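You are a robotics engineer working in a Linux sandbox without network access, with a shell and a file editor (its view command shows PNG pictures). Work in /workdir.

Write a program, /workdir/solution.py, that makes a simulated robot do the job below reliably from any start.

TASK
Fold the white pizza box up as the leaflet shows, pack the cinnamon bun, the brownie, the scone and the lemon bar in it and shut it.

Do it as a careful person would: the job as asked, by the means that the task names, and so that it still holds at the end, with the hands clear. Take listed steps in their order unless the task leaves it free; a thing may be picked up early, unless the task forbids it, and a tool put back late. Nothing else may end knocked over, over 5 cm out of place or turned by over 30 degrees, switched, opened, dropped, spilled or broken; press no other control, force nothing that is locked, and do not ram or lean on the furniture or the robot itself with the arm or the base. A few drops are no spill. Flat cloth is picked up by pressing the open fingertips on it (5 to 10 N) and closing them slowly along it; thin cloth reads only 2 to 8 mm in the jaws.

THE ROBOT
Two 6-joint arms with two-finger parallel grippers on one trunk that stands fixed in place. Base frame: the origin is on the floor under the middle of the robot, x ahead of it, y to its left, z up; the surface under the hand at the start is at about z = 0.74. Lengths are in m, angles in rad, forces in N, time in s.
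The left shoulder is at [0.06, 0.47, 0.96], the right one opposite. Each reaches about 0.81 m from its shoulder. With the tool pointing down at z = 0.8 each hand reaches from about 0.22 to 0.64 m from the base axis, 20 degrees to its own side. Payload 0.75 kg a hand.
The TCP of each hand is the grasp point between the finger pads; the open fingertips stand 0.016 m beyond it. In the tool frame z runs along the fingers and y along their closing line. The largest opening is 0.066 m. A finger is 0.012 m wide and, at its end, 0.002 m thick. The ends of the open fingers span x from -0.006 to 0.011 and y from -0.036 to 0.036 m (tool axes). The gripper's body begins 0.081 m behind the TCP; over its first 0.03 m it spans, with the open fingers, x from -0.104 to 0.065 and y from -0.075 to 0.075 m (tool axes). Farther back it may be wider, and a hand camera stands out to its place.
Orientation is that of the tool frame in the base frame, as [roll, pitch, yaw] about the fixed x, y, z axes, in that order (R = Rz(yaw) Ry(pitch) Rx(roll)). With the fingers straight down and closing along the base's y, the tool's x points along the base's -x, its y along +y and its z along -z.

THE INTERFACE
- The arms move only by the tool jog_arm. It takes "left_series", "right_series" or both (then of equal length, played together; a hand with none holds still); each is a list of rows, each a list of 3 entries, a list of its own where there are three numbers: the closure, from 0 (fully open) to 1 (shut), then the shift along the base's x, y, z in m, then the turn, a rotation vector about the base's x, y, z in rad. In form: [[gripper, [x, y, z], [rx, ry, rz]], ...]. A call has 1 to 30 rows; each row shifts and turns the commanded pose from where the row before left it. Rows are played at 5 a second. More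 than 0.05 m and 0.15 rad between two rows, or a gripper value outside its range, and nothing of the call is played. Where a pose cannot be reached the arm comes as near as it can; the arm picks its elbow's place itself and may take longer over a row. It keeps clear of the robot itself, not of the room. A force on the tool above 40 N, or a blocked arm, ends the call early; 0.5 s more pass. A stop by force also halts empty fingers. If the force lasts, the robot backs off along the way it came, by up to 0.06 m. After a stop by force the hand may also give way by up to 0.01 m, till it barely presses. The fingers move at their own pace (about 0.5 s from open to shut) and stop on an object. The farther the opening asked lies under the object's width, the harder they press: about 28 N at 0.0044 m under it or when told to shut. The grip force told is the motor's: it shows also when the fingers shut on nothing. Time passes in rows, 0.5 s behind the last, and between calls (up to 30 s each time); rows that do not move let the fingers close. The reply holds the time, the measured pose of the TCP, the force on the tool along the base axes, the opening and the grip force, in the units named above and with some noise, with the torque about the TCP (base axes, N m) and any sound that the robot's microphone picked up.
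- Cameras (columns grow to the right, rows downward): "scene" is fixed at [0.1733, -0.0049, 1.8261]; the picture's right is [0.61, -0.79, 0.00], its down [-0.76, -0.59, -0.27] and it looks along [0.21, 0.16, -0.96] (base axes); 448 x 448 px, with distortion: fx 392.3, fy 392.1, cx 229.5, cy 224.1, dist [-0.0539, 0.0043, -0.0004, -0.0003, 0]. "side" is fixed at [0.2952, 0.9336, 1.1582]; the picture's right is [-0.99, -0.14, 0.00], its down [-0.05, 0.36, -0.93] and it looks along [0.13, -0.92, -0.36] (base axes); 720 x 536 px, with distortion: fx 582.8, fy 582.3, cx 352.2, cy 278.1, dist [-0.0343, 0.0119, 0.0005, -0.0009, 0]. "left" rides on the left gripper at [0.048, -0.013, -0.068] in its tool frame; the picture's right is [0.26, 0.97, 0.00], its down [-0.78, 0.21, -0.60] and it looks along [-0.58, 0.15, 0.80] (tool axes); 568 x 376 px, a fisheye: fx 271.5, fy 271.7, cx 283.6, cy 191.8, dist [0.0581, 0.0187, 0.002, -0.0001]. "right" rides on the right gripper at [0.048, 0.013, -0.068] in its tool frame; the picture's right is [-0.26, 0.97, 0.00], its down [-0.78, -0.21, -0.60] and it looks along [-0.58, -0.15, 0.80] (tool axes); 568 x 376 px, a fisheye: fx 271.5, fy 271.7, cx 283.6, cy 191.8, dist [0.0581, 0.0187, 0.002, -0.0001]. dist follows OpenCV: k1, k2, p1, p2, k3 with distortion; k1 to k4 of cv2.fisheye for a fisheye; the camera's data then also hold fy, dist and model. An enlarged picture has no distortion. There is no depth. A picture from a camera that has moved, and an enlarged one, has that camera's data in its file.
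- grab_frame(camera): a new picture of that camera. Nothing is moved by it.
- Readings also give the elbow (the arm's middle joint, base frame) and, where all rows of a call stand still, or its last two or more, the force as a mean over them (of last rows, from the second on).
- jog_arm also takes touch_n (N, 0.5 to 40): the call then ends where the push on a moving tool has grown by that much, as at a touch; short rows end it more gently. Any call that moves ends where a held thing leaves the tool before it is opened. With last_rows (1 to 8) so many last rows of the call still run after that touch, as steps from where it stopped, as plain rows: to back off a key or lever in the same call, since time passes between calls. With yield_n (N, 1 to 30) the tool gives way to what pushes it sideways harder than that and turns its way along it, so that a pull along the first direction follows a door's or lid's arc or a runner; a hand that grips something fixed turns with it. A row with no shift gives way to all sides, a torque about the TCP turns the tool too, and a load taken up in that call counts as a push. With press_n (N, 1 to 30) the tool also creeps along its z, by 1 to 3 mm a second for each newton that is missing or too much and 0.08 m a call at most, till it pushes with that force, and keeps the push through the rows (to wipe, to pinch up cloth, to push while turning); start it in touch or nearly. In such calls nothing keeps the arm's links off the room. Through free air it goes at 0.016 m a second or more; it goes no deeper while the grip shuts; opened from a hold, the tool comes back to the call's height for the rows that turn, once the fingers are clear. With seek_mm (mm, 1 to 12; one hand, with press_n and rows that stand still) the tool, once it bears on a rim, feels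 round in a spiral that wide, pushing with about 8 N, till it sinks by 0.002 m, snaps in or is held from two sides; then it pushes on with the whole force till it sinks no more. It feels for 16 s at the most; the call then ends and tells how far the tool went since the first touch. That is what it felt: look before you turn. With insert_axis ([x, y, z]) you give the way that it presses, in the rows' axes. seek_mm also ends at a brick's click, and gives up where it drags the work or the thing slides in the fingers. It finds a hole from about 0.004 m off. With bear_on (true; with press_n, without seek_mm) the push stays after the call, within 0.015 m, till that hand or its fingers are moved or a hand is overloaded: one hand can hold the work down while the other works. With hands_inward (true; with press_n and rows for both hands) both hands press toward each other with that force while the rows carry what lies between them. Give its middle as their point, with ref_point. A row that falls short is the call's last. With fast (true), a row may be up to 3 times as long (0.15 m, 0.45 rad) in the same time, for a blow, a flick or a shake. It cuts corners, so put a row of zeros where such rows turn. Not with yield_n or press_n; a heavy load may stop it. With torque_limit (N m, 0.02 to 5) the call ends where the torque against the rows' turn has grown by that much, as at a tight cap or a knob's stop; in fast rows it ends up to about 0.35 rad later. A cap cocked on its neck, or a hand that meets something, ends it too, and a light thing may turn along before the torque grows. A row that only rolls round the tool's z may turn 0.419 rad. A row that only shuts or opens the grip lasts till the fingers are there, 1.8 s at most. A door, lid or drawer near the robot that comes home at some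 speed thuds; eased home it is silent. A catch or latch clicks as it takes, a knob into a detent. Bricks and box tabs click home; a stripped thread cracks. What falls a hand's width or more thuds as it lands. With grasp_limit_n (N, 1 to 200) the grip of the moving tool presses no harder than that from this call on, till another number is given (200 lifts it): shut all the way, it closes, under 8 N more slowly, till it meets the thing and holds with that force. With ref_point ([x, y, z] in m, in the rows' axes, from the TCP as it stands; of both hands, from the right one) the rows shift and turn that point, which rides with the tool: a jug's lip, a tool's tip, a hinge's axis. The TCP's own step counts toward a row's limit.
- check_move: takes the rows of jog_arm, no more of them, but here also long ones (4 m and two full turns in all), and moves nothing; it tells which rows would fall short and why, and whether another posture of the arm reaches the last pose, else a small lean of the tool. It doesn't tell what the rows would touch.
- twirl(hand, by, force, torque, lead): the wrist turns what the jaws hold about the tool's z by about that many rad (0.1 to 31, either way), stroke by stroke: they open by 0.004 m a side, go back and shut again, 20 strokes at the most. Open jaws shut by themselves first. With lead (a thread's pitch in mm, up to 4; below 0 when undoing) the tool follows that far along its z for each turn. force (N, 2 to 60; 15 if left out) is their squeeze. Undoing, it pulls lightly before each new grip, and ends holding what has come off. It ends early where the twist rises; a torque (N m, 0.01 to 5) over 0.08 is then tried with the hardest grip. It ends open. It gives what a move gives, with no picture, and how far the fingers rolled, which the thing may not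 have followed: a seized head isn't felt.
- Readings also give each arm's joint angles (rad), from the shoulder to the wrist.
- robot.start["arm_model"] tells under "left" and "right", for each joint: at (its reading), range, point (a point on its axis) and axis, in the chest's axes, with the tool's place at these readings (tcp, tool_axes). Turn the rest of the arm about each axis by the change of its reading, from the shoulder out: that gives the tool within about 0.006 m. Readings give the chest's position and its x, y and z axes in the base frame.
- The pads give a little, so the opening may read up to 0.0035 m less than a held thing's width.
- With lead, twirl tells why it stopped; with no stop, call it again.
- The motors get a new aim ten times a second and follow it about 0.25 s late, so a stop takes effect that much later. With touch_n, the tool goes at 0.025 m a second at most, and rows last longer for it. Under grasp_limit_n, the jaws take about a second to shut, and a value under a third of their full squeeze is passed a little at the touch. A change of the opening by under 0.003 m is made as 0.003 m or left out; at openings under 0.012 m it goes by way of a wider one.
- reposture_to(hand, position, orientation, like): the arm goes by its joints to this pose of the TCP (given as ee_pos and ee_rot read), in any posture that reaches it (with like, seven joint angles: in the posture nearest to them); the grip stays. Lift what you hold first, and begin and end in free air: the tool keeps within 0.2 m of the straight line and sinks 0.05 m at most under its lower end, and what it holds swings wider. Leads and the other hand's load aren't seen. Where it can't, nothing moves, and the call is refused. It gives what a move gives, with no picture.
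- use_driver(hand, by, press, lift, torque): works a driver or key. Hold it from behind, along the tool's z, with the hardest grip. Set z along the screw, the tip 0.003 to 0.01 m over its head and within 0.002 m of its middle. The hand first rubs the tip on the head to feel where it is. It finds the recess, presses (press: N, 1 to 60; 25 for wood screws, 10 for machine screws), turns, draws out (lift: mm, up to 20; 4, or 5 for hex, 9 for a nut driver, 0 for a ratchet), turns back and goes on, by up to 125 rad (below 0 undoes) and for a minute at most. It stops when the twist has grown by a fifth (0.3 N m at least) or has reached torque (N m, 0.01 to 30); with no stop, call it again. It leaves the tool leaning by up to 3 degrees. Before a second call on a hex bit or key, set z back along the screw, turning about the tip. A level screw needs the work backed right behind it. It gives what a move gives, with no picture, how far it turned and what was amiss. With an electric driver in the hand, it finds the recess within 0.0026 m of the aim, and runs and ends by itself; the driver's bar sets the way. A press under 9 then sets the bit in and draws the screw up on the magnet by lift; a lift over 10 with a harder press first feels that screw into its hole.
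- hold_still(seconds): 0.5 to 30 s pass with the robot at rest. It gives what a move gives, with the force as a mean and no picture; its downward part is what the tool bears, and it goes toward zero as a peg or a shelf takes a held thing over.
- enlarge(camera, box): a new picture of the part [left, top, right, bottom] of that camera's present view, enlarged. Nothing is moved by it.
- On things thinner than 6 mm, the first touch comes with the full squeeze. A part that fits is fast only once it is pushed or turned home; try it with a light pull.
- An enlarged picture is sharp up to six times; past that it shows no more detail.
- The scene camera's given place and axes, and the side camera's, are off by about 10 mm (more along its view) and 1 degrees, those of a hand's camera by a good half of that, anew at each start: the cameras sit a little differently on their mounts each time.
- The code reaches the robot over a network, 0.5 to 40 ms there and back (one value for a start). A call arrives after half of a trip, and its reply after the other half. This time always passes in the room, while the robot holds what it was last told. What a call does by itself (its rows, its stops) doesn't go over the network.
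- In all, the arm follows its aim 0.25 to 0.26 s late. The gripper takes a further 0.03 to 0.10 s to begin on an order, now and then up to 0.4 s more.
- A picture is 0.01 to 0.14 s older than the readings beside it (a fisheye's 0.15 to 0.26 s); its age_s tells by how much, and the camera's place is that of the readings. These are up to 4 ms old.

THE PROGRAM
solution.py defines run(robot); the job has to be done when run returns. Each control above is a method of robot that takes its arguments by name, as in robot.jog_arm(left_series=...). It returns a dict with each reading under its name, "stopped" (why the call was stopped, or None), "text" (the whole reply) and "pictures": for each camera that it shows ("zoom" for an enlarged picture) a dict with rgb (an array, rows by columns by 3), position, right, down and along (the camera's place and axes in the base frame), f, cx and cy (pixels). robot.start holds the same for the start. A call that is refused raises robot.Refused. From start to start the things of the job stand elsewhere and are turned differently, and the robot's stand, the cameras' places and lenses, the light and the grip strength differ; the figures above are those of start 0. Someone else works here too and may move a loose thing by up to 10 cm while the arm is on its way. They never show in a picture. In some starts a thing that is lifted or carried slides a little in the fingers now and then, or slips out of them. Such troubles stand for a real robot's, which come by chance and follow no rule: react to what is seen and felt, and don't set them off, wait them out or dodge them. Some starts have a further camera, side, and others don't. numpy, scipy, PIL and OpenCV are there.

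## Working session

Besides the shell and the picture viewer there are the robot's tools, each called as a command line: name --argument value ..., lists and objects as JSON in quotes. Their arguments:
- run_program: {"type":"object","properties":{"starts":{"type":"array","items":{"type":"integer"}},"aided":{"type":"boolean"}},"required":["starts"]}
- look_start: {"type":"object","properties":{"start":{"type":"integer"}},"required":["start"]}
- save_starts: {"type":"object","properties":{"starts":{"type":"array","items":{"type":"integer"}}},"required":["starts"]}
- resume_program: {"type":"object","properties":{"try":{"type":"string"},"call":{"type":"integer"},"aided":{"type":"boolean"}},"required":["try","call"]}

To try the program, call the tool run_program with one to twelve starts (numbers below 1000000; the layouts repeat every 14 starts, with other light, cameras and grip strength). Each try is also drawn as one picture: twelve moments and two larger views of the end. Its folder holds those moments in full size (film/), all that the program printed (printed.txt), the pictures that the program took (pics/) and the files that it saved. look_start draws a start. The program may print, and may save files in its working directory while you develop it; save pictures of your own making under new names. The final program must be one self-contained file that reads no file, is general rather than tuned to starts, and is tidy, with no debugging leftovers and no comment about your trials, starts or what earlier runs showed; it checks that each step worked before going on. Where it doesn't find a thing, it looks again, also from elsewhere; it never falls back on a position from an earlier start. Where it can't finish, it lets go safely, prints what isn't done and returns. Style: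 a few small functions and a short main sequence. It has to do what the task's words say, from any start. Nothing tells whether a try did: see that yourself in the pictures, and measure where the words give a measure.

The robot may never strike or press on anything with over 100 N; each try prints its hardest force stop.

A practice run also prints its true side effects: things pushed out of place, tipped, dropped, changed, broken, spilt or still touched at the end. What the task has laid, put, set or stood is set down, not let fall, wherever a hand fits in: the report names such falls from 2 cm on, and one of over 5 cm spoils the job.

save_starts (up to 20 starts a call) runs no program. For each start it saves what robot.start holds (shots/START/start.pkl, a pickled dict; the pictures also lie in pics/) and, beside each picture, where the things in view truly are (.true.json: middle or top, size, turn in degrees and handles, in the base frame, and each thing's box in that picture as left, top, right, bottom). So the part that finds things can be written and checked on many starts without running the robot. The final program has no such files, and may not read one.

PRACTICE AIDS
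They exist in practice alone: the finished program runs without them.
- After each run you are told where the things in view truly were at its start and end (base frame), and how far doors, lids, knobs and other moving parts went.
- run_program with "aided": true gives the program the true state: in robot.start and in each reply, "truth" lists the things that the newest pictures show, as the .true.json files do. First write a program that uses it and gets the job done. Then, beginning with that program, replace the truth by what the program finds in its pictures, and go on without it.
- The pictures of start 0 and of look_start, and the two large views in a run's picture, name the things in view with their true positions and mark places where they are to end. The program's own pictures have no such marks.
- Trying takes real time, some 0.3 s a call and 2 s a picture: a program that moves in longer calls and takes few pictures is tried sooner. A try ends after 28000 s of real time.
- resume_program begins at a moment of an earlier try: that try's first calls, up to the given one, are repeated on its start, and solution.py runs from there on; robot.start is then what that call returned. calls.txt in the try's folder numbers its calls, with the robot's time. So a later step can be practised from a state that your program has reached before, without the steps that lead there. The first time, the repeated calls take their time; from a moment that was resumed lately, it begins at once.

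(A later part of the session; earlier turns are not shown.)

```bash
cd /workdir && cat src/f_steps.py
```

```text
# ---------------------------------------------------------------- moving the box

@dataclass
class Place:
    """The box's pose that suits the arms best, the bounds within which they still reach, the limit of the left arm's
    stretch, a point of the box that needs the table under it, and the outline that box and hands need free."""
    best: tuple
    low: tuple
    high: tuple
    stretch: float
    foot: tuple
    outline: list

    def drawback(self, bot, poses):
        def least(image, points):
            across, along = np.reshape(points, (-1, 2)).T
            spots = np.stack([x + across * cos(yaw) - along * sin(yaw), y + across * sin(yaw) + along * cos(yaw)], -1)
            return sample(image, (spots - plan.corner[:2]) / plan.step).min(1)

        plan, room, footing = bot.map
        x, y, yaw = poses.T[..., None]
        starts, runs, _ = edges_of(np.array(self.outline, float))
        excess = np.c_[np.maximum(self.low - poses, poses - self.high) * (1, 1, 3), x - y - 4 * np.minimum(yaw, 0) - self.stretch,
                       -least(room, starts + np.linspace(0, 1, 12)[:, None, None] * runs) / 2, -least(footing, self.foot) / 2]
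        return np.sum(((poses - self.best) / (15, 35, 8)) ** 2, 1) + np.sum((np.maximum(excess, 0) / 3) ** 2, 1)

    def goal(self, bot):
        poses = np.mgrid[tuple(slice(low, high + 1, step) for low, high, step in zip(self.low, self.high, (4, 4, 1.0)))]
        poses = poses.reshape(3, -1).T
        return poses[self.drawback(bot, poses).argmin()]

    def holds_box(self, bot):
        goal = self.goal(bot)
        now, best = self.drawback(bot, np.array([bot.box.pose, goal]))
        return now < best + 3 or np.linalg.norm((bot.box.pose - goal) * (1, 1, 2)) < 6


FLAT_LID = [(120, -268), (62, -345), (-120, -345)]
FLAT_PLACE = Place((404, -132, 0), (400, -144, -4), (428, -80, 6), 556, (0, 45),
                   [(-150, 140), (-78, 196), (78, 196), (130, 140), (148, -20), *FLAT_LID])
OPEN_PLACE = replace(FLAT_PLACE, low=(372, -144, -8))
FRONT_PLACE = Place((400, -75, 0), (376, -103, -6), (416, -35, 2), 482, (0, 105),
                    [(-130, 150), (-60, 222), (20, 222), (78, 196), (125, 135), *FLAT_LID])
LID_PLACE = Place((397, -70, -5), (369, -102, -13), (409, -30, 0), 530, (0, 80),
                  [(-90, 110), (90, 110), (150, -275), (95, -450), (-70, -450)])
WING_PLACE = replace(LID_PLACE, best=(405, -70, -2), low=(393, -86, -8), high=(417, -30, 2),
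                     outline=[(-90, 110), (90, 110), (150, -230), *FLAT_LID])
PACKING_PLACE = Place((390, 20, 0), (366, -36, -8), (410, 40, 6), 430, (-25, 40), [(-88, 100), (88, 100), (100, -300), (-100, -300)])
SHUTTING_PLACE = replace(PACKING_PLACE, low=(366, -100, -12), stretch=520, foot=(-25, 90))


def boxes_towards(box, goal, stretches=5):
    return [box.altered(box.pose + share * (goal - box.pose)) for share in np.linspace(0, 1, stretches + 1)]


def on_floor(box, height=CARD, force=(0, 0, 0), twist=0):
    """The right fingertips on the middle of the tray's floor."""
    return aim(box, (0, -16, height), yawed(twist) @ leaning(0, 15), 46, force=force)


def against_friction(start, end):
    """The way between two aims, with the pull added that sliding along it takes."""
    travel = end.point - start.point
    pull = 5 * travel / max(np.linalg.norm(travel), 6)
    return [replace(goal, force=goal.force + pull) for goal in (start, end)] + [end]


def feel(bot, **presses):
    """Press down, and correct the arms' height by where the fingertips come to rest."""
    for _ in range(5):
        bot.go(60, **presses)
        errors = [bot.arms[hand].lag()[2] for hand in presses]
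        for hand, error in zip(presses, errors):
            bot.arms[hand].errors[8] -= error
        if np.abs(errors).max() < 1:
            return


def slide(bot, goal):
    """Press on the card and push it over the table, a stretch at a time. Only two hands can turn it."""
    def presses(box, height, force=0):
        right = {'right': on_floor(box, height, -force * Z, twist)}
        return right if left is None else {**right, 'left': aim(box, (0, 150, height), left, 46, force=-1.3 * force * Z)}

    twist = max(0, -15 - bot.box.pose[2])
    for left in [yawed(twist + more) @ leaning(0, -lean) for more, lean in ((0, 25), (25, 30), (50, 37))] + [None]:
        most = 0 if left is None else 25
        end = np.r_[goal[:2], np.clip(goal[2], *(bot.box.pose[2] + [-most, most]))]
        boxes = boxes_towards(bot.box, end, 1 + int(np.linalg.norm((end - bot.box.pose) * (1, 1, 3)) / 35))
        if left is None or bot.left.reaches(*[presses(box, height)['left'] for box in boxes for height in (-10, 100)]):
            break
    bot.swing(**presses(bot.box, 90))
    if bot.look() > 8:
        return
    bot.go(**presses(bot.box, 15))
    for box in boxes[1:]:
        starts, ends = presses(bot.box, CARD, 10), presses(box, CARD, 10)
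        feel(bot, **starts)
        bot.box = box
        bot.go(60, **{hand: against_friction(starts[hand], ends[hand]) for hand in ends})
    bot.rise(*ends, height=90)
    bot.look(slack=30)


def slide_to(bot, place, times=3):
    for _ in range(times):
        if not place.holds_box(bot):
            slide(bot, place.goal(bot))


def poke(arm, point, force=0, along=None):
    """The shut fingers at a point, leaning towards their shoulder; or the open ones, side by side, to push along a line."""
    lean = np.interp(np.linalg.norm((point - arm.shoulder)[:2]), (520, 720), (20, 40))
    if along is None:
        return Aim(point + Z, yawed(bearing(point - arm.shoulder) - 90) @ leaning(0, lean, Y), force=-force * Z)
    return Aim(point + 2 * Z, yawed(bearing(along) - 90) @ leaning(0, lean, -X), FULL_OPENING, force=-force * Z)


def board_pushing(bot, shift, gap):
    """The fingertips' way along the table that pushes the board by the middle of an edge."""
    along = unit(shift)
    edge = bot.board.world([0, 0, 0]) - along * BOARD_HALF / np.abs(along @ bot.board.axes()).max()
    return np.linspace(edge - gap * along, edge + shift, 6)


def push_board(bot, arm, way, along=None):
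    """Go just over the table, and feel its height again after each stretch."""
    def at(point, height, force=0):
        return {arm.name: poke(arm, point + height * Z, force, along)}

    bot.swing(**at(way[0], 90))
    bot.go(**at(way[0], 15))
    for start, end in zip(way, way[1:]):
        feel(bot, **at(start, 0, 8))
        bot.go(40, **at(start, 2))
        bot.go(40, **at(end, 2))
    bot.go(60, **at((way[-2] + way[-1]) / 2, 10))
    bot.rise(arm.name)


def make_room(bot):
    """If the board lies where the box's front has to be folded, push it away from the blank for the time being."""
    def in_the_way():
        return np.abs(bot.board.local(Frame(FRONT_PLACE.low).world([120, 135, 0]))[:2]).max() < 45

    sides = np.r_[bot.board.axes().T[:2], -bot.board.axes().T[:2]]
    away = sides[np.argmax(sides[:, :2] @ (bot.board.pose - bot.box.pose)[:2])]
    way = board_pushing(bot, 150 * away, 55)
    if not in_the_way() or not bot.right.reaches(poke(bot.right, way[-1], 0, away)):
        return True
    bot.board_home = bot.board_home or bot.board
    push_board(bot, bot.right, way, away)
    survey(bot)
    return not in_the_way()


# ---------------------------------------------------------------- the tray

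def about_hinge(angle, radius, inward=0, onward=0):
    """How far out and up a point on a raised panel lies, and a force towards its hinge and onward round it."""
    return ((radius * cos(angle) + CARD / 2 * sin(angle), radius * sin(angle)),
            (-inward * cos(angle) - onward * sin(angle), onward * cos(angle) - inward * sin(angle)))


def beside(box, side, opening, at, axes, force=(0, 0)):
    """The outer fingertip so far out from a side wall's hinge and so far up."""
    return aim(box, (side * (76.6 + at[0]), -10 - 10 * side, at[1]), axes, opening, side, (side * force[0], 0, force[1]))


def holding_floor(box, side, height, force=(0, 0, 0)):
    """The left fingertips on the floor, clear of the side wall that is being folded."""
    return aim(box, (22, 45, height) if side == NEAR else (-17, 30, height), leaning(0, -40), 47 - 3 * side, force=force)


def start_near_side(bot):
    """Push a finger pad against the flat wall's edge and lift it by friction, till a crease stays."""
    def tip(at, force=(0, 0)):
        return beside(bot.box, NEAR, FULL_OPENING, at, leaning(7, 0), force)

    def hold(height, force=(0, 0, 0)):
        return holding_floor(bot.box, NEAR, height, force)

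    bot.swing(left=hold(80), right=tip((60, 80)))
    for _ in range(3):
        bot.confirm()
        bot.go(70, left=[hold(CARD + 3), hold(CARD, -19 * Z)], right=[tip((57, 12)), tip((57, 6))])
        bot.go(70, right=tip((56, 0), (0, -1)))
        for down in (2, 0, -2):
            bot.go(30, left=hold(CARD, (-5, 0, -19)), right=tip((51, 0), (-12, -down)))
            if bot.right.lag()[0] > -4:
                break
        bot.go(25, right=[tip((51, 0), (-12, 0))] + [tip(*about_hinge(angle, 50, 12, 5)) for angle in (6, 14, 22, 28, 36)])
        slipped = np.linalg.norm(bot.right.lag()) > 14
        bot.go(60, left=hold(CARD, -19 * Z), right=[tip(at) for at in ((46, 28), (62, 26))])
        if not slipped:
            return


def start_far_side(bot):
    """Hold the flat wall down and tilt the blank up by the near wall, till a crease stays."""
    def hold(height, force=(0, 0, 0)):
        return bot.aim((106, -15, height), leaning(0, 12, Y), 40, force=force)

    def wall(tilt, opening, height=26, lift=0):
        rotation = turn(np.radians(tilt) * Y)
        point = 76.6 * X + rotation @ [-153.2 - height * cos(bot.angle('near side')), 46, height]
        return bot.aim(point, rotation @ leaning(0, -46), opening, force=lift * Z)

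    bot.swing(left=wall(0, 40, 80), right=hold(80))
    bot.confirm()
    bot.go(120, left=wall(0, 40), right=[hold(10), hold(CARD, -14 * Z)])
    bot.go(grip=12, left=[wall(0, 0)] * 3)
    bot.go(70, carrying=True, left=[wall(tilt, 0, lift=2) for tilt in (8, 16, 24, 34)])
    bot.wait(4)
    bot.go(70, left=[wall(24, 0), wall(15, 0)])
    bot.rise('right')
    bot.go(60, left=[wall(8, 0), wall(1, 0)] + [wall(1, 36)] * 2 + [wall(0, 36, 80)])
    bot.swing(left=holding_floor(bot.box, FAR, 80), right=beside(bot.box, FAR, 50, (62, 80), leaning(-7, 12)))


def fold_side(bot, side):
    """The left hand holds the floor. A right fingertip gets under the side wall and lays it well over."""
    name = named('side', side)

    def tip(opening, at, force=(0, 0)):
        return beside(bot.box, side, opening, at, leaning(5, 10) if side == NEAR else leaning(-7, 12), force)

    def hold(height, force=(0, 0, 0)):
        return holding_floor(bot.box, side, height, force)

    slide_to(bot, FLAT_PLACE if side == NEAR else OPEN_PLACE)
    if bot.angle(name) > 30:
        bot.swing(left=hold(80), right=tip(50, (62, 80)))
    else:
        (start_near_side if side == NEAR else start_far_side)(bot)
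        bot.box.angle[name] = 13
    bot.look()
    bot.go(80, left=[hold(CARD + 3), hold(CARD, -19 * Z)], right=[tip(50, (62, 12)), tip(50, (60, 2))])
    under = [tip(50, (48, 2), (-7, 0)), tip(50, (42, 12), (-8, 1)), tip(45, (34, 22), (-8, 1)), tip(40, (23, 30), (-8, 1))]
    over = ((75, 35), (90, 30), (105, 30), (120, 30), (135, 25), (155 + 3 * side, 20))
    bot.go(40, left=hold(CARD, (3 * side, 0, -19)),
           right=under + [tip(opening, *about_hinge(angle, 38, 0, 6)) for angle, opening in over])
    bot.wait(7)
    back = ((130, 38, 25), (110, 38, 25), (90, 40, 45), (75, 42, 50))
    bot.go(80, left=hold(CARD, -15 * Z),
           right=[tip(opening, *about_hinge(angle, radius)) for angle, radius, opening in back] + [tip(50, (12, 70))])
    bot.rise(*HANDS)
    bot.step_aside(*HANDS)
    ears = {named('ear', side, end): (-45, 5) for end in (FRONT, BACK)}
    bot.look({name: (0, 110), **ears}, 30, **{name: 88})
    return bot.angle(name) > 72


def fold_ear(bot, side, end):
    """One hand holds the floor. The other pushes the ear in and then pinches it towards its side wall."""
    name, wall = named('ear', side, end), named('side', side)
    hand, holder = HANDS if end == FRONT else HANDS[::-1]

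    def hold(height, force=(0, 0, 0)):
        return on_floor(bot.box, height, force) if end == FRONT else bot.aim((0, 40, height), leaning(0, -40), 55, force=force)

    def tip(inward, along, height, opening, finger, force=(0, 0)):
        point = side * (76.6 - inward), end * (78.2 + along), height
        return bot.aim(point, axes, opening, finger * side, (-side * force[0], end * force[1], 0))

    def go(speed, *way):
        bot.go(speed, **{hand: list(way)})

    slide_to(bot, FRONT_PLACE if end == FRONT else OPEN_PLACE)
    axes = leaning(-3 * side, -28 if end == FRONT else 8)
    bot.swing(**{holder: hold(80), hand: tip(-37, 45, 80, 55, 1)})
    bot.confirm()
    bot.go(**{holder: [hold(12), hold(CARD, -18 * Z)]})
    if bot.angle(name) < 45:
        go(80, tip(-37, 45, 20, 55, 1), tip(-24, 45, 9, 40, 1))
        axes = leaning(0, -30) if end == FRONT else axes
        go(40, *[tip(46 * sin(a) - 2, 46 * cos(a) + 7 * sin(a), 9, 25, 1, (3 * cos(a), -3 * sin(a))) for a in range(0, 101, 20)])
        bot.wait(4)
        axes = leaning(0, -28 if end == FRONT else 5)
        go(100, tip(46, 25, 12, 25, 1), tip(40, 40, 68, 25, 1))
    axes = leaning(0, -28 if end == FRONT else 5)
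    go(100, tip(38, 58, 68, 64, -1), tip(38, 50, 16, 64, -1))
    axes = leaning(0, -30) if end == FRONT else axes
    go(50, tip(40, 20, 16, 64, -1), tip(40, 0, 16, 64, -1, (0, -3)), tip(38, -18, 16, 58, -1, (0, -3)),
       tip(33, -30, 16, 45, -1, (0, -2)), tip(22, -36, 16, 23, -1))
    bot.wait(6)
    go(80, tip(38, -20, 16, 60, -1), tip(40, 10, 20, 62, -1), tip(40, 20, 68, 62, -1))
    bot.rise(*HANDS)
    bot.step_aside(*HANDS)
    bot.look({name: (-45, 120), wall: (60, 110)}, **{name: 88})
    return bot.angle(name) > 80


def raise_front(bot):
    """Crease the front hinge by tilting the tray up, then get a fingertip under the front and stand it up."""
    def hold(height, force=(0, 0, 0)):
        return bot.aim((0, 112, height), leaning(0, -32), 50, force=force)

    def wall(tilt, opening, height=26, lift=0):
        point = (-76.6 - height * cos(bot.angle('near side')), 81.6 - 106 * cos(tilt) + height * sin(tilt),
                 106 * sin(tilt) + height * cos(tilt))
        return bot.aim(point, leaning(6, 12 - tilt / 3), opening, force=lift * Z)

    def tip(at, force=(0, 0), opening=55):
        return bot.aim((-20, 81.6 + at[0], at[1]), leaning(0, -25, Y), opening, 1, (0, *force))

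    slide_to(bot, FRONT_PLACE)
    if bot.angle('front') < 8:
        bot.swing(left=hold(80), right=wall(0, 40, 80))
        bot.confirm()
        bot.go(150, left=[hold(10), hold(CARD, -14 * Z)], right=wall(0, 40))
        bot.go(grip=12, right=[wall(0, 0)] * 2)
        bot.go(60, carrying=True, right=[wall(tilt, 0, lift=2) for tilt in (8, 16, 24, 34)])
        bot.wait(4)
        bot.go(60, right=[wall(24, 0), wall(15, 0)])
        bot.rise('left')
        bot.go(60, right=[wall(8, 0), wall(1, 0), wall(1, 30), wall(0, 30, 75)])
        bot.look({'front': (0, 30)}, front=13)
    bot.swing(left=tip((124, 80)), right=on_floor(bot.box, 75))
    bot.go(150, left=[tip((124, 10)), tip((118, 3))], right=[on_floor(bot.box, 10), on_floor(bot.box, CARD, -18 * Z)])
    up = ((15, 92), (30, 92), (45, 90), (60, 86), (75, 78), (92, 68))
    bot.go(50, left=[tip((94, 4), (-2, 0))] + [tip(*about_hinge(angle, radius, 0, 3)) for angle, radius in up])
    bot.wait(5)
    bot.go(80, left=[tip(*about_hinge(*at)) for at in ((70, 85), (50, 100), (42, 125))] + [tip((118, 130), opening=20)])
    bot.look({'front': (0, 80)}, front=49)
    return bot.angle('front') > 35


def roll_front(bot):
    """Roll the wall's top and the inner wall over the ears, squeeze them together and push the tabs home."""
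    def tip(y, z, lean, opening, force=(0, 0)):
        return bot.aim((-20, y, z), leaning(8, -lean, Y), opening, -1, (0, *force))

    bot.go(150, right=[on_floor(bot.box, CARD, -18 * Z)])
    bot.go(left=[tip(175, 120, 27, 50), tip(165, 62, 27, 50)])
    bot.go(50, left=[tip(150, 62, 27, 50), tip(120, 80, 27, 50, (-1, 0)), tip(84, 92, 27, 50, (-2, 0)), tip(62, 88, 25, 55, (-2, -2)),
                     tip(46, 78, 24, 58, (-1, -4)), tip(36, 66, 22, 60, (0, -5))])
    bot.wait(5)
    for step in (tip(54, 77, 25, 50, (1, -3)), tip(54, 60, 25, 44, (0, -5)), tip(53, 45, 15, 37, (1, -7))):
        bot.go(30, left=step)
        bot.wait(1)
    bot.go(80, right=[on_floor(bot.box)] + [bot.aim((0, y, z), leaning(0, lean), 46) for y, z, lean in ((-18, 25, 27), (-30, 62, 30), (-90, 100, 20))])
    bot.go(30, left=tip(58, 34, 8, 28, (1, -6)))
    bot.follow(front=88, rim=90, inner=55)
    for lean in (-7, -10, -13):
        bot.go(30, left=tip(59, 12, lean, 28, (0, -3)))
        bot.go(30, grip=200, left=[tip(66, 10, lean, 10), tip(74, 10, lean, 0)])
        bot.wait(2)
        if bot.left.opening < 11:
            break
    bot.go(30, grip=9, left=[tip(78, 10, 0, 0)] * 2)
    bot.wait(2)
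    bot.go(15, left=tip(78, 8, 0, 0, (0, -15)))
    bot.wait(2)
    thickness = bot.left.opening
    bot.go(60, left=[tip(78, 12, 0, 0)] + [tip(55, 12, 0, 46)] * 4 + [tip(55, 80, 5, 46)])
    bot.step_aside(*HANDS)
    bot.look({name: (75, 100) for name in ('near side', 'far side')}, front=89, rim=80, inner=99, **{'near side': 89, 'far side': 89})
    return 6 < thickness < 11


# ---------------------------------------------------------------- the lid

def on_front(box, opening=0, height=18, force=(0, 0, 0)):
    """The left fingertips on both faces of the finished front wall."""
    return aim(box, (-10, 78.5, height), leaning(12, 0, Y), opening, force=force)


def hold_front(bot):
    if bot.left.aim.opening > 0:
        bot.swing(left=on_front(bot.box, 36, 80))
        bot.confirm()
        bot.go(150, left=on_front(bot.box, 36))
        bot.go(grip=200, left=[on_front(bot.box)] * 3)
        if not 6 < bot.left.opening < 12:
            raise Failed('the front wall is not in the fingers')


def tipping(bot, *angles):
    """The left hand's way that tips the tray over its front edge through these angles."""
    way = [on_front(bot.box.altered(tip=angle), force=-6 * Z) for angle in angles]
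    bot.box.tip = angles[-1]
    return way


def drag_to(bot, place):
    """Move the box by its front wall."""
    hold_front(bot)
    if not place.holds_box(bot):
        goal = place.goal(bot)
        bot.go(left=tipping(bot, 0) + [on_front(box, 0, 19) for box in boxes_towards(bot.box, goal)])
        bot.box = bot.box.altered(goal)
        bot.go(left=tipping(bot, 0))
        bot.look()


def leave_at(bot, place):
    """Bring the box to the place, if it is not there, and take the left hand off it."""
    if bot.left.aim.opening == 0 or not place.holds_box(bot):
        drag_to(bot, place)
        bot.go(left=[on_front(bot.box, 30), on_front(bot.box, 30, 80)])
        bot.step_aside('left')
        bot.look({'back': (0, 70)})


def astride(box, panel, point, along, opening, flip=1):
    """Fingertips on both faces of a panel at this point of the blank, pointing along the blank."""
    rotation, shift = box.frames()[panel]
    return Aim(box.world(rotation @ [*point, CARD / 2] + shift), box.axes() @ rotation @ tool_axes([*along, 0], flip * Z), opening)


def raise_back(bot):
    """Tip the tray to lift the lid off the table, get under the lid and swing it upright."""
    def tip(angle, radius=205, lean=45):
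        return aim(bot.box.altered(tip=0), (0, -81.6 - radius * cos(angle), radius * sin(angle)), leaning(0, lean, Y))

    drag_to(bot, LID_PLACE)
    bot.go(left=tipping(bot, 8, 16))
    bot.swing(right=tip(28, 300, 25))
    bot.go(grip=200, right=[tip(20, 290, 25), tip(6, 275), tip(6, 225), tip(7)])
    bot.go(left=tipping(bot, 8, 0), right=[tip(14), tip(20)])
    bot.go(120, right=[tip(angle, lean=45 - angle / 6) for angle in (30, 40, 55, 70, 85, 96)])
    bot.wait(6)
    bot.go(120, right=[tip(angle, lean=45 - angle / 6) for angle in (80, 65, 50, 35, 25)] + [tip(25, 280, 25), tip(40, 320, 15)])
    bot.step_aside('right')
    bot.look({'back': (0, 70)}, back=37)
    return bot.angle('back') > 24


def slant_lid(bot, slope):
    """Hold the tray tipped so that the lid slants up at an angle at which the right hand can take its edges."""
    drag_to(bot, LID_PLACE)
    bot.go(left=tipping(bot, np.clip(slope - bot.angle('back'), 5, 25)))
    bot.look({'back': (0, 70)})


def twist_wing(bot, side):
    """Take the wing by its faces and turn it in."""
    name = named('wing', side)

    def at(angle, opening, off=0):
        point = side * (90 + off * sin(30)), -243 - off * cos(30)
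        return astride(bot.box.altered(**{name: angle}), name, point, (-side * sin(30), cos(30)), opening, -1)

    slant_lid(bot, 44 if side == FAR else 55)
    bot.swing(right=at(25, 62, 65).moved(20 * Z))
    bot.go(right=[at(25, 62, 65), at(20, 62)])
    bot.go(grip=200, right=[at(20, 0)] * 3)
    bot.go(right=[at(angle, 0) for angle in (40, 55, 70, 85, 100, 112)])
    bot.wait(4)
    bot.go(right=[at(angle, 0) for angle in (95, 80, 62)] + [at(62, 30), at(62, 30, 80)])
    bot.step_aside('right')
    bot.look({name: (0, 100), 'back': (0, 70)}, **{name: 58})
    return bot.angle(name) > 42


def twist_flap(bot):
    """Take the flap by its faces and turn it in, while the lid comes down flat on the table."""
    def at(opening, y=-296, **angles):
        return astride(bot.box.altered(**angles), 'flap', (0, y), (0, 1), opening)

    slant_lid(bot, 46)
    bot.swing(right=at(60, -385, flap=15).moved(30 * Z))
    bot.go(right=[at(60, -360, flap=15), at(60, flap=15)])
    bot.go(grip=200, right=[at(0, flap=15)] * 3)
    for tip, back, flap in ((0.6, 0.8, 40), (0.3, 0.6, 65), (0, 0.3, 85), (0, -0.03, 100)):
        bot.go(left=tipping(bot, tip * bot.box.tip), right=at(0, back=back * bot.angle('back'), flap=flap))
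    bot.wait(5)
    bot.go(right=[at(0, back=0, flap=85), at(50, back=0, flap=85), at(50, back=0, flap=85).moved(70 * Z)])
    bot.step_aside('right')
    bot.look({'flap': (0, 100), 'back': (0, 20)}, back=1, flap=55)
    return bot.angle('flap') > 40


def crease_wing(bot, side):
    """With the lid flat on the table, lay the wing over and press it, so that it stays upright."""
    name, radius = named('wing', side), 28

    def at(out, height, lean, opening, finger=0, inward=0, down=0):
        return bot.aim((side * (72.2 + out), -212, height), leaning(side * lean, 0, -X), opening, -side * finger, (-side * inward, 0, -down))

    def held(angle, *force):
        return at(radius * cos(angle), CARD / 2 + radius * sin(angle), angle - 90, 0, 0, *force)

    def pressed(angle, lean, opening, *force):
        out, height = about_hinge(angle, radius)[0]
        return at(out, height + CARD / 2 * (1 - cos(angle)), lean, opening, 1, *force)

    drag_to(bot, WING_PLACE)
    bot.swing(right=at(12, 95, 0, 60))
    bot.confirm()
    raised = 130 * sin(bot.angle('back')) * Z
    bot.go(right=at(12, 26, 0, 60).moved(raised))
    bot.go(grip=200, right=[at(4, 28, 0, 25).moved(raised)] + [held(90).moved(raised)] * 4)
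    bot.go(right=[held(90, 0, 2), held(103, 0, 4), held(116, 0, 6), held(131, 0, 8), held(131, 2, 9)])
    bot.follow(back=0, **{name: 131})
    bot.wait(3)
    bot.go(30, 0.4, right=[pressed(133, 36, 12, 2, 9), pressed(136, 24, 18, 2, 9), pressed(140, 10, 26, 2, 9)])
    bot.follow(**{name: 138})
    bot.go(30, right=[pressed(148, 4, 30, 2, 9), pressed(157, 0, 30, 2, 9)])
    bot.wait(6)
    bot.go(60, right=[pressed(135, 0, 32), pressed(105, 0, 35), at(15, 32, 0, 45, 1), at(18, 85, 0, 45, 1)])
    bot.step_aside('right')
    bot.look({name: (30, 115), 'back': (0, 20)}, **{name: 90})
    return bot.angle(name) > 83


def behind_lid(box, sweep, along=128, off=0, push=0):
    """The shut right fingers on the lid's outside. The back wall takes the sweep's first 90 degrees, the lid the rest."""
    slope = sweep + box.tip
    lean = np.interp(slope, (30, 90, 180), (55, 45, 12))
    depth = CARD / 2 + off + 25 * np.tan(np.radians(max(0, 113 - lean - slope)))
    point = box.altered(back=min(sweep, 90), lid=max(0, sweep - 90)).on('lid', [0, -132.4 - along, -depth])
    return Aim(box.world(point), box.axes() @ leaning(0, lean + box.tip, Y), force=-push * Z)


def stand_lid(bot):
    """Swing the lid up again."""
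    def at(*how):
        return behind_lid(bot.box, *how)

    drag_to(bot, LID_PLACE)
    bot.swing(right=at(0, 225, -110))
    bot.go(left=tipping(bot, 6, 12), right=at(0, 220, -20))
    bot.go(right=[at(0, 205, 8), at(0, 128, 8)])
    for tip, sweep in ((8, 10), (4, 20), (0, 30)):
        bot.go(left=tipping(bot, tip), right=at(sweep))
    bot.go(120, right=[at(sweep) for sweep in (45, 60, 75, 90, 100, 112)])
    bot.wait(3)
    bot.go(120, right=[at(sweep) for sweep in (90, 75, 60, 45)] + [at(45, 128, 35), at(45, 200, 35)])
    bot.step_aside('right')
    bot.look({'back': (0, 70)}, back=38, lid=5)
    return bot.angle('back') > 20
```

```bash
cd /workdir && cat src/g_end.py
```

```text
# ---------------------------------------------------------------- packing and shutting

def packed_before(bot, pastry):
    return [bot.box.world([*other.spot, 20]) for other in PASTRIES[:PASTRIES.index(pastry)]]


def locate(bot, pastry, *areas):
    """The pastry's foot and yaw, from the first of these areas (centre, half width) in which it shows."""
    packed = packed_before(bot, pastry)
    for centre, half in areas:
        view = bot.scene_view(np.r_[centre[:2], TABLE], 2 * half + 120)
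        score, foot, _ = find_pastry(view, pastry, centre, half, BOARD, taken=packed)
        if score > pastry.sure:
            on_board = np.abs(bot.board.local(foot)[:2]).max() < BOARD_HALF
            return find_pastry(view, pastry, foot, 20, BOARD if on_board else CARD, 1, packed)[1:]
    raise Failed(f'the {pastry.name} is not to be seen')


def choose_hold(bot, pastry, foot, yaw):
    """The hand's axes over the pastry, its axes in the box's frame over the pastry's spot, and the width held."""
    def drawback(hold):
        twist, width = hold
        tips = foot + np.outer((-1, 1), yawed(facing + twist) @ X) * (width / 2 + 8)
        room = [np.abs(np.abs(bot.box.local(tips)[:, :2]).max(1) - 77)]
        room += [np.linalg.norm((tips - other)[:, :2], axis=1) - 27 for other in packed_before(bot, pastry)]
        return width + abs(twist) / 10 - 10 * min(np.min(room), 7)

    facing = bearing(foot - bot.left.shoulder) + 90
    twists = wrap(np.array([90, 0]) + yaw - facing, 180) if pastry.period else (0, -25, 25, -50, 50)
    for twist, width in sorted(zip(twists, [pastry.width] + [pastry.length] * 4), key=drawback):
        for lean in (15, 20, 25, 30, 35):
            here, there = (yawed(angle) @ leaning(0, -lean) for angle in (facing + twist, 90 * (width > pastry.width)))
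            if bot.left.reaches(Aim(foot + 6 * (yawed(facing - 90) @ X), here), bot.aim(np.r_[pastry.spot, 0] + 6 * X, there)):
                return here, there, width
    raise Failed(f'the {pastry.name} is out of reach')


def pack(bot, pastry):
    """Carry the pastry to its spot with a light grip, and set it down there."""
    def pick(height, opening=0):
        return Aim(foot + height * Z, axes, opening)

    def put(height, opening=0):
        return bot.aim((*pastry.spot, CARD + height), axes_in_box, opening)

    bot.look({'back': (0, 70)})
    leave_at(bot, PACKING_PLACE)
    foot, yaw = locate(bot, pastry, (bot.board.pose, 110), (bot.box.pose, 50), ((bot.box.pose + bot.board.pose) / 2, 330))
    axes, axes_in_box, width = choose_hold(bot, pastry, foot, yaw)
    wide = min(width + 18, FULL_OPENING)
    bot.swing(left=pick(80, wide))
    bot.go(left=[pick(50, wide), pick(36, wide)])
    score, seen, _ = find_pastry(bot.hand_view('left')[0], pastry, foot, 25, foot[2] - TABLE, 1)
    onward, across, _ = (seen - foot) @ axes
    if score < 0.35 or abs(onward) > 15 or abs(across) > 12:
        raise Failed(f'the {pastry.name} is not under the hand')
    foot = foot + across * axes[:, 1]
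    bot.go(left=[pick(height, wide) for height in (36, 25, 9)])
    bot.go(grip=4, left=[pick(9)] * 8)
    if abs(bot.left.opening + 4 - width) > 10:
        raise Failed(f'the {pastry.name} is not in the fingers')
    try:
        bot.go(150, carrying=True, left=[pick(72), put(82)])
        if bot.follow() > 6:
            bot.go(150, carrying=True, left=put(82))
        bot.go(100, carrying=True, left=put(30))
        bot.go(40, carrying=True, left=put(11))
    except Failed:
        if bot.left.opening > width / 2:
            bot.rise('left')
            bot.go(80, left=[pick(72), pick(11)])
        raise
    bot.go(left=[put(11, width + 7)] * 3 + [put(82, width + 7)])
    bot.step_aside('left')
    bot.look()
    foot, _ = locate(bot, pastry, (bot.box.pose, 50))
    return np.abs(bot.box.local(foot)[:2] - pastry.spot).max() < 15


def shut(bot):
    """Swing the lid down, tuck its flap in behind the front wall and press it home."""
    def lid(sweep, push=0, along=75, off=0):
        return behind_lid(bot.box, sweep, along, off, push)

    def rim(y, z, lean, force=(0, 0)):
        return bot.aim((0, y, z), leaning(0, -lean, -X), 50, force=(0, *force))

    def edge(flap, push=0, off=0):
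        _, y, z = bot.box.altered(flap=flap).on('flap', [0, -325.8, 0])
        return rim(y + 5 + off, z + np.interp(flap, (15, 50), (2, -13)), 18, (-push, 0))

    leave_at(bot, SHUTTING_PLACE)
    start, flap = bot.angle('back') + 0.7 * bot.angle('lid'), min(bot.angle('flap'), 60)
    bot.swing(left=rim(75, 90, 45), right=lid(start, 0, 200, 35))
    bot.confirm()
    bot.go(grip=200, left=[rim(75, 57, 45), rim(75, 53, 45, (0, -6))], right=lid(start, 0, 128, 25))
    up = [lid(sweep, 0, 128) for sweep in np.linspace(start, max(start, 85), 4)]
    bot.go(120, right=up + [lid(95, 0, 100), lid(103, 1, 80), lid(110, 1), lid(120, 2)])
    bot.go(40, right=[lid(sweep, 2.5) for sweep in (128, 136, 144, 150)])
    bot.go(left=[rim(78, 60, 45), rim(120, 65, 40), rim(122, 88, 18)])
    bot.go(40, right=lid(157, 2.5))
    bot.follow(back=90, lid=67, flap=flap)
    bot.go(60, left=[edge(flap, 0, 14), edge(flap), edge((flap + 70) / 2)])
    bot.go(30, left=[edge(70, 1), edge(85, 3), edge(100, 4.5)], right=[lid(157, push) for push in (3, 3.5, 4)])
    bot.wait(1)
    bot.follow(flap=98)
    bot.go(25, left=rim(73, 54, 20, (-4.5, 0)), right=lid(159, 4))
    bot.wait(1)
    bot.go(15, left=rim(74, 54, 24, (-4.5, 0)), right=[lid(164, 8), lid(170, 10)])
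    bot.wait(1)
    bot.go(60, left=[rim(95, 62, 26), rim(92, 100, 35)], right=lid(170, 5))
    bot.follow(lid=83, flap=85)
    bot.go(60, left=[rim(60, 95, 40), rim(60, 70, 40, (0, -2)), rim(60, 53, 40, (0, -7))], right=[lid(170, 5)] * 2 + [lid(177, 2)])
    bot.wait(5)
    bot.go(right=[bot.right.aim.moved(0), bot.right.aim.moved([0, -40, 80])])
    bot.wait(3)
    bot.go(left=[rim(60, 62, 40), rim(110, 120, 32)])
    bot.step_aside(*HANDS)
    bot.look({'lid': (45, 100), 'back': (40, 93), 'flap': (0, 90)}, 30, back=87, lid=93)
    return bot.angle('lid') + bot.angle('back') > 168


def return_board(bot):
    """If the board was pushed away, push the shut box off its place and the board back."""
    def astray():
        bot.board = find_board(bot.scene_view(), bot.board.pose)
        return (bot.board_home.pose - bot.board.pose) * [1, 1, 0]

    def clear_after(distance):
        return np.abs(bot.board_home.local(bot.box.world(85 * SQUARE - distance * Y))[:, :2]).max(1).min() > BOARD_HALF

    if not bot.board_home:
        return True
    distance = next(filter(clear_after, range(0, 200, 10)), 0)
    if distance:
        front = [poke(bot.left, bot.box.world([0, 84 + y, z])) for y, z in ((20, 90), (20, 20), (-distance, 20), (20 - distance, 25))]
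        bot.swing(left=front[0])
        bot.go(50, left=front[1:])
        bot.rise('left', height=110)
        bot.step_aside('left')
        bot.box.pose = np.r_[bot.box.world(-distance * Y)[:2], bot.box.pose[2]]
        bot.look(slack=30)
    push_board(bot, bot.left, board_pushing(bot, astray(), 30))
    bot.step_aside('left')
    bot.board.pose[:2] = bot.board_home.pose[:2]
    return np.linalg.norm(astray()) < 30


# ---------------------------------------------------------------- the job

def let_go(bot):
    """Set the tray down, open the fingers a little, draw the hands back and clear the view."""
    if bot.box.tip:
        bot.go(left=tipping(bot, 0))
    for hand in HANDS[::-1]:
        arm = bot.arms[hand]
        loose = replace(arm.aim.moved(0), opening=max(arm.aim.opening, min(arm.opening + 14, FULL_OPENING)))
        back = loose.moved(-60 * loose.axes[:, 2])
        way = [loose, back, back.moved(max(0, TABLE + 130 - back.point[2]) * Z)]
        bot.go(**{hand: [arm.aim] + [goal for goal in way if arm.reaches(goal)]})
        bot.step_aside(hand)


def place_blank(bot):
    """Slide the blank to where both hands reach it best, and feel the table's height there."""
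    survey(bot)
    if not make_room(bot):
        return False
    slide(bot, FLAT_PLACE.goal(bot))
    slide_to(bot, FLAT_PLACE, 6)
    return np.linalg.norm((bot.box.pose - FLAT_PLACE.goal(bot)) * (1, 1, 2)) < 35


JOB = [('find the blank', find_blank), ('slide the blank into reach', place_blank), ('calibrate the arms', calibrate),
       ('place the blank', place_blank),
       *[(f'fold the {named("side", side)} wall', fold_side, side) for side in (NEAR, FAR)],
       *[(f'fold the {named("ear", side, end)}', fold_ear, side, end) for end in (BACK, FRONT) for side in (FAR, NEAR)],
       ('raise the front wall', raise_front), ('roll the front wall over', roll_front), ('raise the back wall', raise_back),
       *[(f'turn the {named("wing", side)} in', twist_wing, side) for side in (FAR, NEAR)], ('turn the flap in', twist_flap),
       *[(f'crease the {named("wing", side)}', crease_wing, side) for side in (FAR, NEAR)], ('stand the lid up', stand_lid),
       *[(f'pack the {pastry.name}', pack, pastry) for pastry in PASTRIES], ('shut the lid', shut),
       ('put the board back', return_board)]


def succeeds(bot, what, step, *arguments):
    for _ in range(4):
        try:
            if step(bot, *arguments):
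                return True
            print(f'Could not {what} yet.')
        except (Failed, bot.robot.Refused) as trouble:
            print(f'Could not {what}: {trouble}.')
            let_go(bot)
            bot.follow()
    return False


def run(robot):
    bot = Bot(robot)
    for done, job in enumerate(JOB):
        if not succeeds(bot, *job):
            let_go(bot)
            print('Not done:', '; '.join(what for what, *_ in JOB[done:]))
            return
    print('The box is folded, packed and shut.')
```

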